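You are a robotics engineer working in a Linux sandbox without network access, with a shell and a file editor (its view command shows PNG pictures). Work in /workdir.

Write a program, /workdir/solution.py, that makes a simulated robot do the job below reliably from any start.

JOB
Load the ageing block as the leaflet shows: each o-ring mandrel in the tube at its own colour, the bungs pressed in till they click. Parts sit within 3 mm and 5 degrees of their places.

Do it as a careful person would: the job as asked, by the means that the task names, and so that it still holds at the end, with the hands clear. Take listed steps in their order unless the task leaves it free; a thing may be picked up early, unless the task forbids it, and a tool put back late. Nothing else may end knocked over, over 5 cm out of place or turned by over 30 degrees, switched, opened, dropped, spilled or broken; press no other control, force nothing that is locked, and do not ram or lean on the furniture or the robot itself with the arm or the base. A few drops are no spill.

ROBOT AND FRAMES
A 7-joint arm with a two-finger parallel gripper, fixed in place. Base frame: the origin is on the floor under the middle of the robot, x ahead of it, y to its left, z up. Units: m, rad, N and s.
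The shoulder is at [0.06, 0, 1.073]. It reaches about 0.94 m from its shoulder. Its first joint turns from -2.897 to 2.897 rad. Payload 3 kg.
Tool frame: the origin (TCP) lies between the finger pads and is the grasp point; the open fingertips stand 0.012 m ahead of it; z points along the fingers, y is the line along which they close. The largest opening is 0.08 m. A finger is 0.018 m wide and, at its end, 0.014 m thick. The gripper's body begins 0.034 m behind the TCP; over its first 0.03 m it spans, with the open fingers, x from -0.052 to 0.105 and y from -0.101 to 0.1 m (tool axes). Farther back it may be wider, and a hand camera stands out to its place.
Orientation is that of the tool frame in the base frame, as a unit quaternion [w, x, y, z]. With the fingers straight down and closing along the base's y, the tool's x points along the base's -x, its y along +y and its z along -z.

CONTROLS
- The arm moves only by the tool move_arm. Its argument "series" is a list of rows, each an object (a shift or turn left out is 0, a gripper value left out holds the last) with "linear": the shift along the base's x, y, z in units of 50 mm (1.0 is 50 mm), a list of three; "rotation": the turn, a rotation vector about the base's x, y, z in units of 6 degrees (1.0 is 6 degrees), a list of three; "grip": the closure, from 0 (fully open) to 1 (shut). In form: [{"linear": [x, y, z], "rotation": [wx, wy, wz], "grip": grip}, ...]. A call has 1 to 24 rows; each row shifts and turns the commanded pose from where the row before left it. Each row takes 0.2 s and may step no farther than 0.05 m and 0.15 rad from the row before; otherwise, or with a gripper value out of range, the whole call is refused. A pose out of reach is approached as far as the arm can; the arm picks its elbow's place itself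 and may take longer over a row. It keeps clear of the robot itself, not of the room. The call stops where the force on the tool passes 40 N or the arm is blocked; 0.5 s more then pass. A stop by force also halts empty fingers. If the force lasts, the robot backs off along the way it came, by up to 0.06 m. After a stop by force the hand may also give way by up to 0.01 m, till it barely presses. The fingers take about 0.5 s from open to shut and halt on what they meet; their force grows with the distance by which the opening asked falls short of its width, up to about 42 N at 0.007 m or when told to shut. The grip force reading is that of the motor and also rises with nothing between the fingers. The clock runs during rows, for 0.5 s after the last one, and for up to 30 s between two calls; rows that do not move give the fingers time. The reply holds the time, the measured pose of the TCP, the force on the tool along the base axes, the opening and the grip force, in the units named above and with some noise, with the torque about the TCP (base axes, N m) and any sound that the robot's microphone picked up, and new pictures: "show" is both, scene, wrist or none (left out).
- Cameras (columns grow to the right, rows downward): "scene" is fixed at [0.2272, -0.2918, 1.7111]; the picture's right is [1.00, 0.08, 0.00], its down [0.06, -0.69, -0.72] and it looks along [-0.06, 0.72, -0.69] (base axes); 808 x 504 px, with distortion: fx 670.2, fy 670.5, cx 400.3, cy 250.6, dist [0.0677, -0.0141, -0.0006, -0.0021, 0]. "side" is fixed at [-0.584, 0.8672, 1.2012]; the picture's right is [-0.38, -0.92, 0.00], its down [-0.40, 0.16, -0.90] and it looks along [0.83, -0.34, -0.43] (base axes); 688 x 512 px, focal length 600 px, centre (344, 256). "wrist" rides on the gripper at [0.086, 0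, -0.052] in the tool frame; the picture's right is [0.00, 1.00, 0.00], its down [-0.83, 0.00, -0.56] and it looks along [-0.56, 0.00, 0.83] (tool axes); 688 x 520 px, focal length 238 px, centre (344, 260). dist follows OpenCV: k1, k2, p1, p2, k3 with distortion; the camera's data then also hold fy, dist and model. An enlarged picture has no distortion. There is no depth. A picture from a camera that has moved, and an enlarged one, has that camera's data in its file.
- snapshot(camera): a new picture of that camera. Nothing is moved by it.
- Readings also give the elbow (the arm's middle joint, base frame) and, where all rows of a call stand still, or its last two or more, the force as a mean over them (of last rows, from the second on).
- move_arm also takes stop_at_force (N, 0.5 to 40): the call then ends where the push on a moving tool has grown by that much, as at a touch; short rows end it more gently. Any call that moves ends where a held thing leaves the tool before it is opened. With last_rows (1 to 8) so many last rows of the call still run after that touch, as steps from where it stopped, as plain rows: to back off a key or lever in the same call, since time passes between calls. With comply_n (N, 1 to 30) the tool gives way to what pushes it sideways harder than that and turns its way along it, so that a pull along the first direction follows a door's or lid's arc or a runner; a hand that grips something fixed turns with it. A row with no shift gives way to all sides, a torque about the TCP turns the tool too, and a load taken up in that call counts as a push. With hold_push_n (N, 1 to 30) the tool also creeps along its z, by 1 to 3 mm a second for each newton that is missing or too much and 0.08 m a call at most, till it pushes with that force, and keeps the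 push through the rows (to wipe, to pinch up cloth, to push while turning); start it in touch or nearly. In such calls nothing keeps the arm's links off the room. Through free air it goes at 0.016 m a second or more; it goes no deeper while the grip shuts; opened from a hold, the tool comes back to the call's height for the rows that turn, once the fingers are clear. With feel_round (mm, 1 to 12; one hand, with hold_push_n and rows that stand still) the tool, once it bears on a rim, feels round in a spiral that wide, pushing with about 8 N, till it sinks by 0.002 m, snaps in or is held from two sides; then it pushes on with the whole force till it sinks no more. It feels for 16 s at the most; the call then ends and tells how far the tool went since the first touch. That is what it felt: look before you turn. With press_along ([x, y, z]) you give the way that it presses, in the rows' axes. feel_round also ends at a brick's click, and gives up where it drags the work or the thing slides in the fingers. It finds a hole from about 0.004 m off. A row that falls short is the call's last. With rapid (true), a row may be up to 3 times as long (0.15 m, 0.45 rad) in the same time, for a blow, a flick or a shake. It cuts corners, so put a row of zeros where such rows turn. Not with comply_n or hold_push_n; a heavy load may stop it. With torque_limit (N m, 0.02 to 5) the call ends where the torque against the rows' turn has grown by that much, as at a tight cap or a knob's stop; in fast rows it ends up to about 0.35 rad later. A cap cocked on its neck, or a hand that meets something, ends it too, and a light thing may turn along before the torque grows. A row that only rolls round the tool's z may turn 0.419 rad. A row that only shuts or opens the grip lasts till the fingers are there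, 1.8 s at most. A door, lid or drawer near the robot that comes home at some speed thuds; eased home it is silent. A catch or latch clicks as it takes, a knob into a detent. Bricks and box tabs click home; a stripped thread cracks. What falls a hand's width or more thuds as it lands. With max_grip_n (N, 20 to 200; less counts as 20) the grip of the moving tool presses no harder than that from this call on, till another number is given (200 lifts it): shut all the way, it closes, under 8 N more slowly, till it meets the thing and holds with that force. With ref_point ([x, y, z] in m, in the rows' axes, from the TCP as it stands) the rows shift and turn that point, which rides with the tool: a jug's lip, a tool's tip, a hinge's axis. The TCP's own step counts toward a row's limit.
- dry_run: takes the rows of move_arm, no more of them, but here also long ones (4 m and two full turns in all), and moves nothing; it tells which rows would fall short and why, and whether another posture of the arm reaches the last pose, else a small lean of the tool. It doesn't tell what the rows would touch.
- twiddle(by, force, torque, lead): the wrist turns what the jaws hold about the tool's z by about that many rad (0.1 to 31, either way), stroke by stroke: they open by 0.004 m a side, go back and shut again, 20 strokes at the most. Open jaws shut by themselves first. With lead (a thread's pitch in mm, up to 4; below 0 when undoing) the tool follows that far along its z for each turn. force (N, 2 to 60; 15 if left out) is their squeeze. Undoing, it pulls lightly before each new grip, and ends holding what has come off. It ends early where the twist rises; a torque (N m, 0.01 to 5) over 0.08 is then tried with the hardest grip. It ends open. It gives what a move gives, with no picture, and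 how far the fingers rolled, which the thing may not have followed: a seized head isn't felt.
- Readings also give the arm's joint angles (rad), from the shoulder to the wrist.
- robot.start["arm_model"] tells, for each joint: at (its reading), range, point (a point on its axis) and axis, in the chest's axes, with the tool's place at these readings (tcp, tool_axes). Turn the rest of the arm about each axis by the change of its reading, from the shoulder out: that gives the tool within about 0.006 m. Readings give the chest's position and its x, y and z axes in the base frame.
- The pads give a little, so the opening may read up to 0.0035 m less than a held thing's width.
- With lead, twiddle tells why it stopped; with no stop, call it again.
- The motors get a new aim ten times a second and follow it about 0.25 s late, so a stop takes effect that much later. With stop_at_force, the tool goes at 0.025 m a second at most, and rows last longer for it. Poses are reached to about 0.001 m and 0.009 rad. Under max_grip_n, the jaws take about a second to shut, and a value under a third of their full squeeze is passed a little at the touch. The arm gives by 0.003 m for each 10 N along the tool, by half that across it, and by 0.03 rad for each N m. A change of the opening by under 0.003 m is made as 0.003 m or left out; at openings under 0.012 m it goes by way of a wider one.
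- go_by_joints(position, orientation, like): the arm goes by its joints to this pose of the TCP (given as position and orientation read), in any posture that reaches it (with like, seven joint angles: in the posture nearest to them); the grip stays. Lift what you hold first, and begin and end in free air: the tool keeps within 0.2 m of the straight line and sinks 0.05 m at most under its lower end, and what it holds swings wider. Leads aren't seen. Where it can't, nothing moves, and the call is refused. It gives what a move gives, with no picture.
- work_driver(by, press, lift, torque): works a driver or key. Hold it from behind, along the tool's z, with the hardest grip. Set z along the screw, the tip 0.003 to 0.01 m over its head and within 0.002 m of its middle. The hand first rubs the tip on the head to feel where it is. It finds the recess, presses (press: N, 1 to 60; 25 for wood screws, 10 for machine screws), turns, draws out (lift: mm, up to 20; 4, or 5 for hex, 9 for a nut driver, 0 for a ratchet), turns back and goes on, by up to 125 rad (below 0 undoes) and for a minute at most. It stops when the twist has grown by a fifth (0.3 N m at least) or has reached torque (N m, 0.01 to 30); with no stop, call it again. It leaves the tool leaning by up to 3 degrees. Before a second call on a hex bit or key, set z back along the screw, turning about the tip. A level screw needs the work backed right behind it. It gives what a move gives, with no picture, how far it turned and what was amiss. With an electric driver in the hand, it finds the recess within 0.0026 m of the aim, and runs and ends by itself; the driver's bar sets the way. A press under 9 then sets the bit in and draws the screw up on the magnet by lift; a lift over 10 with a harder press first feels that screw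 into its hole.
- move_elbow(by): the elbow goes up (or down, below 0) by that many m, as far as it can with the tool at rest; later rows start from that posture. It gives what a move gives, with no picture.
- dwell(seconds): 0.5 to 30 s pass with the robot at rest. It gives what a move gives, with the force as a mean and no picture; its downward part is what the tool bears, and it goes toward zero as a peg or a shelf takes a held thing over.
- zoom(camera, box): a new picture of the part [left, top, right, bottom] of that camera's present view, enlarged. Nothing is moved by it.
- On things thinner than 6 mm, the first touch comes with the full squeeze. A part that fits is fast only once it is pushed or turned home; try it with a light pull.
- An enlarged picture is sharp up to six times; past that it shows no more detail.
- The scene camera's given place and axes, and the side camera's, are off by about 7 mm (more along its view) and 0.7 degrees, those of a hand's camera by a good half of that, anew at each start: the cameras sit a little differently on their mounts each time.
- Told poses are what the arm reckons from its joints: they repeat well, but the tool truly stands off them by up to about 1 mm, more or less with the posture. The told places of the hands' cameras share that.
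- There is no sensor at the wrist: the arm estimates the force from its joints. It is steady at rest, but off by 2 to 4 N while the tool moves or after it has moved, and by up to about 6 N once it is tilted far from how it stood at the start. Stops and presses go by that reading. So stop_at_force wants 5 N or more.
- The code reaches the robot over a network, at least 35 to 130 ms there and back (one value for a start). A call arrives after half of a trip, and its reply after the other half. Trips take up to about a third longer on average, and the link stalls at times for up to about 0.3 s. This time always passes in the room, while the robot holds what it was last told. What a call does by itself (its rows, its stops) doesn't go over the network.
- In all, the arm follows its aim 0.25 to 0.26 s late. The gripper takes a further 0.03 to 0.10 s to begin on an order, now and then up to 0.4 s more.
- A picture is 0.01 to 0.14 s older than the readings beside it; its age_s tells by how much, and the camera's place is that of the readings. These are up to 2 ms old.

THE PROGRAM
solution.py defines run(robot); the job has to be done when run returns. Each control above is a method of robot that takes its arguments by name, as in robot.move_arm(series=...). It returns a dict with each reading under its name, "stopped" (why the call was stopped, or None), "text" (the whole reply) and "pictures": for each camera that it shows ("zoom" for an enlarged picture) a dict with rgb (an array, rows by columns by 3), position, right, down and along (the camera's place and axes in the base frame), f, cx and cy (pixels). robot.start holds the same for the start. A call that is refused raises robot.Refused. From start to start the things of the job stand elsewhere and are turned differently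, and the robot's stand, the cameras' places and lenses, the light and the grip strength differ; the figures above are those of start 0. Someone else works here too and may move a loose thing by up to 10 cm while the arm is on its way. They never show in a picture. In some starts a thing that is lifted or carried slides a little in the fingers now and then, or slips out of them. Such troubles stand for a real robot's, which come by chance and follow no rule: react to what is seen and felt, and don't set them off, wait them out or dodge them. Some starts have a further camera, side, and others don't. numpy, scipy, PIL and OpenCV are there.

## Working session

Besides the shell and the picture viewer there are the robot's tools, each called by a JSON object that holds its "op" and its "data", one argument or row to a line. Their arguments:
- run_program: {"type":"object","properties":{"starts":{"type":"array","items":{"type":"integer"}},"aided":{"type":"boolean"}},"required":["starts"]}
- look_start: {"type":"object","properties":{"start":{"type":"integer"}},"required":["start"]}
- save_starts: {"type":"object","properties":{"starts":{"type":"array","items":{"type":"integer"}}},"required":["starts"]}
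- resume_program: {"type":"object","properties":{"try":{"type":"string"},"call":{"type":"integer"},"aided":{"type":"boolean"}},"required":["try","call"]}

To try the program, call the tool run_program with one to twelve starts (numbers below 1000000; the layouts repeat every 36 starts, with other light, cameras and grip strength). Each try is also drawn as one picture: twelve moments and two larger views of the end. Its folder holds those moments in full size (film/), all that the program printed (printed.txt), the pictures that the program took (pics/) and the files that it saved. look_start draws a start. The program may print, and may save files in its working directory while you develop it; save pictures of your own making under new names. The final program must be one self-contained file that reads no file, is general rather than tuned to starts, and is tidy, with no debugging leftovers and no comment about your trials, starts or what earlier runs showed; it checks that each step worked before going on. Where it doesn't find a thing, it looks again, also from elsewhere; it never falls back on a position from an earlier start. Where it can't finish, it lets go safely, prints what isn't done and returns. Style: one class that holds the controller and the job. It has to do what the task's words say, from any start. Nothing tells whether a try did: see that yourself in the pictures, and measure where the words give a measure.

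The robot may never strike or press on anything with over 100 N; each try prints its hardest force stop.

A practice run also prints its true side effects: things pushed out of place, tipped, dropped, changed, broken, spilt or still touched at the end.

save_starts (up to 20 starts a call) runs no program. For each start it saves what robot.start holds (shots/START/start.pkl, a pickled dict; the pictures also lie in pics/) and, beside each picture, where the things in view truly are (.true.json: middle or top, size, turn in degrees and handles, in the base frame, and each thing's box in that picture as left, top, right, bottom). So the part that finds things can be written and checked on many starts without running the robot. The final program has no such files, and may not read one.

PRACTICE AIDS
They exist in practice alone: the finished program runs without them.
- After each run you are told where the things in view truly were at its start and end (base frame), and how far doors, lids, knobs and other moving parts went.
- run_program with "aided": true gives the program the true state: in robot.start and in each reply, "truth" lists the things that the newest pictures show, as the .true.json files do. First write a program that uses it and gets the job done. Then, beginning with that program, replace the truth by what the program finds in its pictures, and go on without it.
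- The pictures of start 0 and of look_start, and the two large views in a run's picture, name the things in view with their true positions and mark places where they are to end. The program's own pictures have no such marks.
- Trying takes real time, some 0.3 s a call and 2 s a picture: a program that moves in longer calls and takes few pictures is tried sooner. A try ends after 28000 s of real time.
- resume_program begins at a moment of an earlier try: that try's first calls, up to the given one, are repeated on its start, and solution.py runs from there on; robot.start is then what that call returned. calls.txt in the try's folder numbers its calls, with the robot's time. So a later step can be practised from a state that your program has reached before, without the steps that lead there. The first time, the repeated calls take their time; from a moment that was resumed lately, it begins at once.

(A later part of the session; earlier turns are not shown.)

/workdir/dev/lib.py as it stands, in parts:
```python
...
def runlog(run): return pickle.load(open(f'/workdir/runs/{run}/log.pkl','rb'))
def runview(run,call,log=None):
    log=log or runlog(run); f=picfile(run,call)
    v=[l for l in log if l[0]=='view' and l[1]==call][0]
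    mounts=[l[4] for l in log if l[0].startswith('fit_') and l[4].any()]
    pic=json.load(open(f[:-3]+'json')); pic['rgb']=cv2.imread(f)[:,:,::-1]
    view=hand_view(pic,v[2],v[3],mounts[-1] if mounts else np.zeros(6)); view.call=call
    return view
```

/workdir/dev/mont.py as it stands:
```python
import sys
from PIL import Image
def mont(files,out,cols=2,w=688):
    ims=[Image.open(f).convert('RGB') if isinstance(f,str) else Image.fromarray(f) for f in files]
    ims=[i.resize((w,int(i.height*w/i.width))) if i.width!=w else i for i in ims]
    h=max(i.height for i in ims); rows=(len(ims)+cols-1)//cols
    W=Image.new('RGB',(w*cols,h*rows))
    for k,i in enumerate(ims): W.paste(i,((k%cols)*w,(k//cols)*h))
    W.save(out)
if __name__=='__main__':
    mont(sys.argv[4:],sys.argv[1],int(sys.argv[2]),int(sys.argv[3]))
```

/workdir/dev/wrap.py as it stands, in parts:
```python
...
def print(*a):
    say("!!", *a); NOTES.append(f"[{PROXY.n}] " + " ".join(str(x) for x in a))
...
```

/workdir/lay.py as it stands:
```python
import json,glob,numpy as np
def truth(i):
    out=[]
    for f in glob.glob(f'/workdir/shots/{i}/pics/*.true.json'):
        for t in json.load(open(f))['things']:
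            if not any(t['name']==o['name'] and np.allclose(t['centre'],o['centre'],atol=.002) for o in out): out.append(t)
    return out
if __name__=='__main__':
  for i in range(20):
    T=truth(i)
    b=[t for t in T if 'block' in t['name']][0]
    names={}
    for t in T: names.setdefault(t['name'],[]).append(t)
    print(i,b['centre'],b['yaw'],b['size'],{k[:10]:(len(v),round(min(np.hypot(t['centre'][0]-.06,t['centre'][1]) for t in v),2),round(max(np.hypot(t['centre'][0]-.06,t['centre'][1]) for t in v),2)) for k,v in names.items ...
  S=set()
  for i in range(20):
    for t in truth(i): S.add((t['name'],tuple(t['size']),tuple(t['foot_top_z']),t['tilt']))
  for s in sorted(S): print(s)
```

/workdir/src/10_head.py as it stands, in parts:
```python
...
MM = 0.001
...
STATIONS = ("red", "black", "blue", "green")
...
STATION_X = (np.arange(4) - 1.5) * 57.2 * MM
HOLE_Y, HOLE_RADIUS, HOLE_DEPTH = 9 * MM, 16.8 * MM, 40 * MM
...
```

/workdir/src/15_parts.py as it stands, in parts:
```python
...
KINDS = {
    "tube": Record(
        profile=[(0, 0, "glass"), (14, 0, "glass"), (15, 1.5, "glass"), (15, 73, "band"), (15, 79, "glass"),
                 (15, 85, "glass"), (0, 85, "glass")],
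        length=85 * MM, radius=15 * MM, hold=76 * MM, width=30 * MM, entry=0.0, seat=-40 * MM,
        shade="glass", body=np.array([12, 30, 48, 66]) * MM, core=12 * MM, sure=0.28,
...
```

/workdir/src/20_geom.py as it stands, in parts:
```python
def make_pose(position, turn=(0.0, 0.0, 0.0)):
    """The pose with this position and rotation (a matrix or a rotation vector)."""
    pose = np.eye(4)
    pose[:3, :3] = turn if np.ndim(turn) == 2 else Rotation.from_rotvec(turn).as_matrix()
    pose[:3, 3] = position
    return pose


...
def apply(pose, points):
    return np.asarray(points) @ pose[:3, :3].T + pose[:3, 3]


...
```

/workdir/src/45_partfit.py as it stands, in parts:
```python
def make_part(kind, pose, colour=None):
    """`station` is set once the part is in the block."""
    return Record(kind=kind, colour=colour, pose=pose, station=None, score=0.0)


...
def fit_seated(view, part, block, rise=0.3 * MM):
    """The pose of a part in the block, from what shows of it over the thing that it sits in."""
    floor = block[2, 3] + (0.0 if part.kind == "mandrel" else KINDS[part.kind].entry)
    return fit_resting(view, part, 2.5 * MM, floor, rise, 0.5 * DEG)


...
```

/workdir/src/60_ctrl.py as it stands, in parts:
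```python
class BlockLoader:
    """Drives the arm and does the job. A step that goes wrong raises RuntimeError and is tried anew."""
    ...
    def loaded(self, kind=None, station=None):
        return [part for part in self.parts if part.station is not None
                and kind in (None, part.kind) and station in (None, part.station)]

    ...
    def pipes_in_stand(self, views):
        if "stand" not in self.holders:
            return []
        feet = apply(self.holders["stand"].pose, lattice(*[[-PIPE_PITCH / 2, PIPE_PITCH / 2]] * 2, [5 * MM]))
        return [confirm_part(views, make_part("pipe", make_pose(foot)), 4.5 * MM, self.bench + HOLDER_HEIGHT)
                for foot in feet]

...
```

```bash
cd /workdir && for r in runs/016_* runs/017_*; do echo $r $(grep "block#" $r/detail.txt | tail -n +6 | awk '{gsub(/[\[\]]/," "); printf "%s(%.0f,%.0f) ", $2, $4, $5}'); done | cut -c1-420; grep -h "^bench" runs/017_*/detail.txt | cut -c1-250
```

```text
runs/016_start2 0.96(-0,-0) 0.95(-1,-0) 0.99(-1,-0) 0.99(-1,0) 0.99(-1,0) 0.98(-0,0) 0.97(-0,0) 0.99(-0,0) 0.99(-0,0) 0.99(-1,-0) 0.98(-0,-0) 0.99(-0,0) 0.99(-0,0) 0.99(-1,-0) 0.99(-1,0) 0.99(-0,1) 0.99(-0,1) 0.99(-0,-0) 0.98(-0,0) 0.98(-0,0) 0.98(-0,1)
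runs/016_start3 0.96(0,-1) 0.97(1,0) 0.98(1,0) 0.97(1,-0) 0.98(1,-0) 0.99(-0,-1) 0.99(-0,-1) 0.98(-0,-1) 0.98(-0,-1) 0.97(1,-0) 0.96(1,-1) 0.99(-0,-1) 0.99(-1,-1) 0.98(1,0) 0.99(0,-0) 0.99(0,-1) 0.99(-0,-1)
runs/016_start37 0.95(-2,-0) 0.98(-1,-1) 0.98(-1,-1) 0.98(-1,-0) 0.98(-1,-0) 0.99(-1,0) 0.99(-1,0) 0.98(-0,1) 0.99(-0,1) 0.97(-1,-1) 0.97(-0,-0) 0.98(-0,0) 0.97(0,0) 0.99(-1,-1) 0.98(-1,-0) 0.99(-1,-0) 0.98(-0,1) 0.98(-1,-1) 0.97(-1,-1) 0.97(-0,-0) 0.97(-0,1)
runs/016_start4 0.95(0,1) 0.94(1,-0) 0.98(0,-0) 0.91(0,0) 0.94(0,-0) 0.92(0,-0) 0.96(0,-0) 0.89(-1,-0) 0.95(-0,-0) 0.74(1,0) 0.77(1,-0) 0.79(0,-0) 0.74(-0,0) 0.69(1,-0) 0.75(1,-0) 0.51(-0,-0) 0.53(-1,-1) 0.35(1,-1)
runs/016_start5 0.95(-1,-0) 0.97(-1,-0) 0.99(-0,-0) 0.99(-1,-0) 0.99(-1,-0) 0.98(-0,-0) 0.99(-0,-0) 0.97(-0,1) 0.99(-0,1) 0.98(0,-1) 0.98(-0,-0) 0.97(-0,1) 0.97(-0,1) 0.99(-0,-0) 0.99(0,0) 0.98(0,1) 0.97(0,1) 0.98(-1,-1) 0.98(-1,0) 0.98(-0,1) 0.97(0,1)
runs/016_start6 0.95(-0,-0) 0.97(-0,0) 0.98(-0,0) 0.92(0,-0) 0.93(0,-0) 0.90(0,0) 0.91(0,0) 0.88(1,-0) 0.92(0,0) 0.80(-0,0) 0.84(0,-0) 0.81(0,0) 0.79(0,0) 0.74(0,0) 0.79(0,0) 0.73(1,-0) 0.43(0,0)
runs/017_start0 0.93(0,-1) 0.98(0,-0) 0.99(0,-0) 0.96(0,-0) 0.95(0,-0) 0.95(-0,-0) 0.96(-0,-0) 0.94(-0,-0) 0.95(-0,-0) 0.92(0,-0) 0.95(-0,-1) 0.96(-0,-0) 0.96(-0,-0) 0.97(0,-0) 0.97(0,-0) 0.97(-0,-0) 0.96(-0,-0) 0.95(-0,-0) 0.96(0,-0) 0.97(-0,-0) 0.94(-0,1) 0.94(-0,0) 0.96(-0,-0)
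runs/017_start3 0.95(-0,-1) 0.97(2,0) 0.97(2,0) 0.94(0,-0) 0.95(1,-1) 0.95(-0,-1) 0.96(-0,-1) 0.95(-1,-1) 0.95(-0,-2) 0.92(1,0) 0.94(1,-0) 0.96(-0,-1) 0.95(-1,-1) 0.93(1,-0) 0.94(4,-3) 0.94(1,1) 0.95(-0,-0) 0.97(1,0) 0.97(-0,-0) 0.95(-0,-0) 0.95(-1,-1) 0.95(-0,-1) 0.95(-0,-1) 0.95(-0,-1) 0.95(-0,-0) 0.95(1,1) 0.95(0,0) 0.97(-0,-0)
runs/017_start4 0.93(1,1) 0.93(0,0) 0.98(0,0) 0.92(0,0) 0.94(0,0) 0.90(0,-0) 0.96(0,-0) 0.89(-0,-0) 0.95(-0,-0) 0.80(1,0) 0.80(0,0) 0.83(-0,0) 0.80(-0,1) 0.79(-0,-0) 0.80(0,0) 0.86(-0,0) 0.90(-1,0) 0.92(-0,1) 0.94(-0,0) 0.91(-0,0) 0.92(-0,1)
runs/017_start6 0.95(-0,-0) 0.96(-0,0) 0.98(-0,0) 0.88(0,-0) 0.89(0,-0) 0.86(0,0) 0.87(0,0) 0.85(0,-0) 0.90(0,-0) 0.81(-1,0) 0.84(-0,0) 0.80(-0,0) 0.84(0,0) 0.76(0,0) 0.71(1,1) 0.69(1,1) 0.73(1,0) 0.96(0,1) 0.96(1,1) 0.90(1,1) 0.92(1,1)
runs/017_start7 0.95(-0,0) 0.97(0,-0) 0.99(0,-0) 0.97(0,-0) 0.98(0,-0) 0.97(-0,-0) 0.98(-0,-0) 0.94(-0,-0) 0.96(-0,-0) 0.94(0,-0) 0.96(0,-0) 0.96(-0,0) 0.96(-0,-0) 0.91(-0,-0) 0.98(0,0) 0.98(0,-0) 0.91(-0,1) 0.91(-0,0) 0.91(-0,0) 0.91(-0,0) 0.91(-0,0) 0.91(0,0) 0.91(-0,0) 0.91(-0,0) 0.91(-0,-0) 0.91(-0,0) 0.91(-0,0) 0.91(-0,0) 0.95(0,-0) 0.97(0,-0)
runs/017_start8 0.95(0,-0) 0.98(-0,-1) 0.98(-0,-1) 0.94(-0,-0) 0.93(-0,-0) 0.95(0,-0) 0.95(0,-0) 0.93(-0,-0) 0.94(-0,-0) 0.95(0,-1) 0.94(0,-0) 0.95(0,-0) 0.94(-0,0) 0.93(-0,-1) 0.96(0,-0) 0.96(-0,-0) 0.96(-0,-0) 0.97(0,-1) 0.96(0,-0) 0.95(0,-0) 0.96(-0,0)
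bench ['rack', 'stand'] tub:0.51 tub:0.46 tub:0.41 tub:0.37 red:0.71 bla:0.71 blu:0.70 gre:0.66 bun:0.89 bun:0.89 bun:0.88 bun:0.86 pip:0.68 pip:0.59 pip:0.58 pip~:0.55 call 35
bench ['rack', 'stand'] pip~:0.59 call 435
bench ['rack', 'stand'] pip:0.54 call 459
bench ['rack', 'stand'] tub:0.42 tub:0.42 tub:0.40 tub:0.37 red:0.57 bla:0.68 blu:0.60 gre:0.66 bun:0.79 bun:0.75 bun:0.75 bun:0.75 pip:0.58 pip:0.50 pip~:0.58 pip~:0.56 call 30
bench ['rack', 'stand'] bun:0.75 bun:0.71 bun:0.70 pip:0.56 pip:0.54 pip~:0.56 pip:0.50 call 299
bench ['rack', 'stand'] bun:0.75 bun:0.71 pip:0.58 pip:0.54 pip:0.51 pip~:0.57 call 376
bench ['rack', 'stand'] pip:0.58 pip:0.57 pip:0.50 pip:0.46 call 450
bench ['rack', 'stand'] pip:0.54 pip:0.49 pip:0.47 pip:0.47 call 469
bench ['rack', 'stand'] pip:0.57 pip:0.56 pip:0.52 pip:0.51 call 487
bench ['rack', 'stand'] pip:0.54 pip:0.54 pip:0.50 pip~:0.47 call 505
bench ['rack', 'stand'] pip:0.51 pip:0.50 pip:0.49 pip:0.46 call 524
bench ['rack', 'stand'] pip:0.55 pip:0.54 pip~:0.53 pip:0.50 call 542
bench ['rack', 'stand'] tub:0.52 tub:0.47 tub:0.45 tub:0.34 red:0.66 bla:0.67 blu:0.67 gre:0.66 bun:0.89 bun:0.87 bun:0.87 bun:0.87 pip:0.58 pip:0.57 pip:0.55 pip:0.52 call 24
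bench ['rack', 'stand'] tub:0.56 tub:0.54 tub:0.51 tub:0.37 red:0.66 bla:0.73 blu:0.65 gre:0.66 bun:0.89 bun:0.87 bun:0.87 bun:0.86 pip:0.62 pip:0.62 pip:0.62 pip:0.53 call 24
bench ['rack', 'stand'] tub:0.59 tub:0.54 tub:0.49 tub:0.39 red:0.67 bla:0.67 blu:0.66 gre:0.67 bun:0.89 bun:0.87 bun:0.86 bun:0.86 pip:0.66 pip:0.66 pip:0.59 pip:0.53 call 24
bench ['rack', 'stand'] bun:0.90 bun:0.87 bun:0.86 bun:0.59 pip:0.71 pip:0.65 pip:0.61 pip:0.60 call 233
bench ['stand'] bun:0.89 bun:0.60 pip:0.69 pip:0.68 pip:0.60 pip:0.57 call 325
bench ['rack', 'stand'] bun:0.89 bun:0.61 pip:0.68 pip:0.67 pip:0.58 pip:0.57 call 354
bench ['stand'] bun:0.91 bun:0.61 pip:0.70 pip:0.67 pip:0.62 pip:0.62 call 382
bench ['stand'] bun:0.89 bun:0.58 pip:0.69 pip:0.66 pip:0.60 pip:0.59 call 411
bench ['rack', 'stand'] bun:0.89 bun:0.60 pip:0.67 pip:0.66 pip:0.62 pip:0.59 call 441
bench ['stand'] bun:0.90 bun:0.61 pip:0.68 pip:0.67 pip:0.62 pip:0.62 call 469
bench ['stand'] bun:0.89 bun:0.57 pip:0.67 pip:0.66 pip:0.61 pip:0.56 call 502
bench ['stand'] bun:0.89 bun:0.59 pip:0.67 pip:0.66 pip:0.60 pip:0.58 call 532
bench ['stand'] bun:0.90 bun:0.60 pip:0.68 pip:0.68 pip:0.61 pip:0.57 call 560
bench ['stand'] bun:0.89 bun:0.61 pip:0.70 pip:0.66 pip:0.61 pip:0.58 call 589
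bench ['rack', 'stand'] bun:0.89 bun:0.60 pip:0.70 pip:0.67 pip:0.57 pip:0.57 call 618
bench ['stand'] bun:0.90 bun:0.61 pip:0.67 pip:0.67 pip:0.62 pip:0.62 call 646
bench ['rack', 'stand'] tub:0.55 tub:0.48 tub:0.47 tub:0.35 red:0.72 bla:0.68 blu:0.69 gre:0.72 bun:0.87 bun:0.86 bun:0.85 bun:0.85 pip:0.65 pip:0.60 pip:0.60 pip:0.55 call 24
```

```bash
cd /workdir && grep -l -i "slip\|left the tool\|thud" runs/*/*.txt; for f in runs/01[0-6]*/texts.txt; do grep -H "grip_width=0.0 " $f | head -2 | cut -c1-330; done; grep -h thud runs/*/texts.txt | cut -c1-330 | head
```

```text
runs/009_start0/detail.txt
runs/009_start0/printed.txt
runs/009_start0/texts.txt
runs/017_start3/detail.txt
runs/017_start3/texts.txt
runs/017_start7/detail.txt
runs/017_start7/texts.txt
#175 move_arm {'series': 19} stopped=stopped in row 11: the held thing left the tool; the commanded pose is now the measured one | t=272.3 | position=[0.3295, 0.4379, 0.9207] | force=[0.2, -1.6, 0.9] | grip_width=0.0 | finger_force=33.0 | joint angles=[0.471, 0.15, 0.545, 2.335, -0.129, 0.684, 0.101] | heard=thud | stopped in ro
#328 move_arm {'series': 1} t=463.2 | position=[0.3608, 0.549, 0.7531] | force=[-0.1, -0.2, 0.1] | mean force=[-0.2, -0.27, 0.07] | grip_width=0.049 | finger_force=0.1 | joint angles=[1.042, 0.74, 0.028, 1.874, -0.047, 0.531, 0.056] | heard=thud | stops so far=2, the hardest at 46 N
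#329 move_arm {'series': 7} t=465.2 | position=[0.3603, 0.5491, 0.8072] | force=[0.9, -0.2, -2.3] | mean force=[0.65, -0.07, -2.49] | grip_width=0.049 | finger_force=0.2 | joint angles=[1.035, 0.621, 0.037, 1.911, -0.045, 0.613, 0.056] | heard=thud, thud | stops so far=2, the hardest at 46 N
```

```bash
cd /workdir && grep -E "^#(170|171|172|173|174|175) " runs/009_start0/texts.txt | cut -c1-260; tail -12 runs/009_start0/detail.txt | cut -c1-200; grep -E "^#(206|207|208|209) " runs/017_start7/texts.txt | cut -c1-260
```

```text
#170 move_arm {'series': 3} t=265.6 | position=[0.3364, 0.3369, 0.7919] | force=[-0.9, -0.7, 0.7] | mean force=[-0.84, -0.87, 0.84] | grip_width=0.0299 | finger_force=0.1 | joint angles=[0.49, 0.323, 0.321, 2.576, -0.358, 0.278, 0.269]
#171 move_arm {'series': 3} t=266.9 | position=[0.3356, 0.3353, 0.7919] | force=[-0.6, -0.4, 0.7] | mean force=[-0.67, -0.6, 0.55] | grip_width=0.0299 | finger_force=0.0 | joint angles=[0.503, 0.319, 0.307, 2.585, -0.374, 0.265, 0.283]
#172 move_arm {'series': 3} t=268.1 | position=[0.3365, 0.336, 0.792] | force=[-0.1, -0.3, 0.4] | mean force=[-0.22, -0.38, 0.35] | grip_width=0.0299 | finger_force=0.0 | joint angles=[0.51, 0.321, 0.302, 2.576, -0.379, 0.279, 0.29]
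#173 zoom {'camera': 'wrist', 'box': [234, 203, 439, 408]} 2.54 times; it has an f, cx and cy of its own=
#174 move_arm {'series': 1} t=269.3 | position=[0.3365, 0.336, 0.792] | force=[-0.2, -0.4, 0.4] | mean force=[-0.19, -0.41, 0.37] | grip_width=0.013 | finger_force=41.9 | joint angles=[0.511, 0.321, 0.302, 2.576, -0.379, 0.279, 0.29]
#175 move_arm {'series': 19} stopped=stopped in row 11: the held thing left the tool; the commanded pose is now the measured one | t=272.3 | position=[0.3295, 0.4379, 0.9207] | force=[0.2, -1.6, 0.9] | grip_width=0.0 | finger_force=33.0 | joint angles=[0.471, 
  File "solution.py", line 1338, in do_job
    self.load(kind, station)
    ~~~~~~~~~^^^^^^^^^^^^^^^
  File "solution.py", line 1324, in load
    self.press()
    ~~~~~~~~~~^^
  File "solution.py", line 1403, in press
    super().press()
    ~~~~~~~~~~~~~^^
  File "solution.py", line 1296, in press
    raise RuntimeError("the bung doesn't click")
RuntimeError: the bung doesn't click
#206 zoom {'camera': 'wrist', 'box': [267, 268, 409, 410]} 3.66 times; it has an f, cx and cy of its own=
#207 move_arm {'series': 1} t=307.3 | position=[0.2399, 0.4837, 0.7522] | force=[-1.2, -0.8, 0.5] | mean force=[-1.25, -0.79, 0.34] | grip_width=0.0241 | finger_force=40.9 | joint angles=[1.162, 0.545, 0.044, 2.293, -0.054, 0.304, 0.03]
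#208 dry_run {'series': 1} every row is in reach=
#209 move_arm {'series': 19} stopped=stopped in row 6: the held thing left the tool; the commanded pose is now the measured one | t=309.1 | position=[0.24, 0.4841, 0.8608] | force=[0.5, -0.5, 1.0] | grip_width=0.0 | finger_force=32.1 | joint angles=[1.127, 0.2
```

View /workdir/runs/009_start0/film.png

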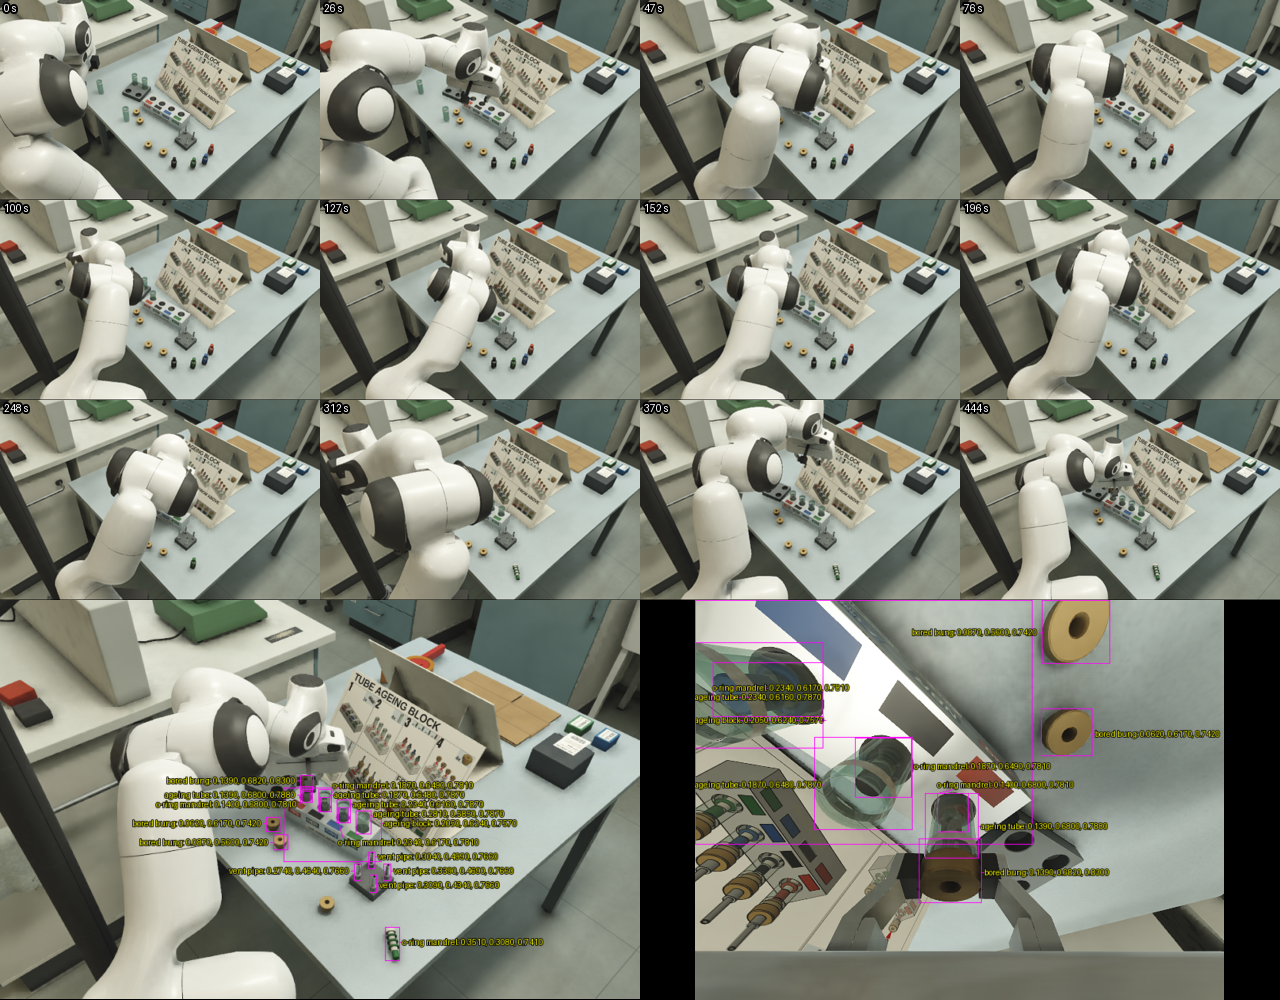

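```bash
cd /workdir && cat > dev/t22.py <<'E'
from lib import *
# scores of a part fitted where it is not: mandrel in empty tube, pipe in empty bung, tube where hole is empty
nxt={'tube':'mandrel','mandrel':'bung','bung':'pipe'}
res={}
for run in sorted(os.path.basename(r) for r in glob.glob('/workdir/runs/017_*')):
    log=runlog(run); block=[l for l in log if l[0]=='state'][0][2]['block']
    for l in log:
        if l[0]=='fit_resting' and len(l[6])>=5 and l[6][3]>=2*MM and l[9]>.3:
            p=l[6][0]; st=int(np.abs(apply(np.linalg.inv(block),p.pose[:3,3])[0]-STATION_X).argmin())
            res.setdefault(('true',p.kind,p.colour),[]).append(l[9])
            if p.kind in nxt:
                k=nxt[p.kind]; q=make_part(k,make_pose(apply(block,[STATION_X[st],HOLE_Y,KINDS[k].seat])),STATIONS[st] if k=='mandrel' else None)
                res.setdefault(('false',k,q.colour),[]).append(fit_seated(runview(run,l[1],log),q,block,2*MM)[1])
for k in sorted(res,key=str): print(k,np.round(sorted(res[k]),2))
E
python3 dev/t22.py
cat > dev/t23.py <<'E'
from lib import *
for run in ['017_start0','017_start3','017_start7']:
    log=runlog(run)
    for l in [l for l in log if l[0]=='read_bench'][:4]:
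        st=l[2]; views=[runview(run,c,log) for c in l[1]]
        if 'stand' not in st['holders']: continue
        job=BlockLoader.__new__(BlockLoader); vars(job).update(st)
        print(run,l[1][0],len(job.loaded('pipe')),[round(p.score,2) for p in job.pipes_in_stand(views)])
E
python3 dev/t23.py
```

```text
('false', 'bung', None) [0.12 0.12 0.13 0.13 0.14 0.14 0.14 0.14 0.15 0.15 0.16 0.16 0.16 0.16 0.16 0.16 0.16 0.17 0.17 0.17 0.18 0.18 0.18 0.19 0.19 0.19 0.2  0.2  0.2  0.21 0.21
 0.24 0.25]
('false', 'mandrel', 'black') [0.16 0.17 0.18 0.19 0.21 0.21]
('false', 'mandrel', 'blue') [0.11 0.12 0.13 0.13 0.13 0.14]
('false', 'mandrel', 'green') [0.12 0.12 0.12 0.13 0.13 0.15]
('false', 'mandrel', 'red') [0.12 0.14 0.15 0.16 0.16 0.17]
('false', 'pipe', None) [0.1  0.1  0.11 0.11 0.11 0.12 0.12 0.12 0.12 0.13 0.13 0.13 0.14 0.14 0.14 0.14 0.15 0.15 0.16 0.17 0.18 0.19 0.2  0.21 0.23]
('true', 'bung', None) [0.74 0.76 0.77 0.79 0.81 0.82 0.84 0.84 0.84 0.85 0.85 0.87 0.87 0.87 0.88 0.89 0.89 0.89 0.9  0.9  0.9  0.92 0.92 0.93 0.93]
('true', 'mandrel', 'black') [0.51 0.56 0.57 0.61 0.64 0.64]
('true', 'mandrel', 'blue') [0.43 0.46 0.48 0.49 0.5  0.51]
('true', 'mandrel', 'green') [0.35 0.35 0.35 0.37 0.38 0.38 0.38 0.39 0.39 0.41 0.42 0.42 0.44 0.44 0.47]
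('true', 'mandrel', 'red') [0.52 0.56 0.57 0.58 0.6  0.62]
('true', 'pipe', None) [0.74 0.76 0.76 0.77 0.77 0.77 0.79 0.8  0.8  0.8  0.82 0.82 0.82 0.83 0.83 0.83 0.84 0.84 0.85 0.88 0.89 0.9 ]
('true', 'tube', None) [0.51 0.51 0.53 0.53 0.54 0.54 0.54 0.54 0.55 0.55 0.55 0.55 0.56 0.57 0.57 0.57 0.58 0.58 0.58 0.58 0.59 0.59 0.59 0.61]
017_start0 425 3 [np.float64(0.5), np.float64(0.2), np.float64(0.14), np.float64(0.2)]
017_start0 449 3 [np.float64(0.54), np.float64(0.21), np.float64(0.13), np.float64(0.19)]
017_start3 289 0 [np.float64(0.48), np.float64(0.49), np.float64(0.55), np.float64(0.58)]
017_start3 366 0 [np.float64(0.58), np.float64(0.48), np.float64(0.57), np.float64(0.52)]
017_start3 440 0 [np.float64(0.46), np.float64(0.5), np.float64(0.57), np.float64(0.58)]
017_start7 217 0 [np.float64(0.58), np.float64(0.6), np.float64(0.7), np.float64(0.67)]
017_start7 309 0 [np.float64(0.6), np.float64(0.6), np.float64(0.69), np.float64(0.65)]
017_start7 338 0 [np.float64(0.56), np.float64(0.6), np.float64(0.65), np.float64(0.66)]
```

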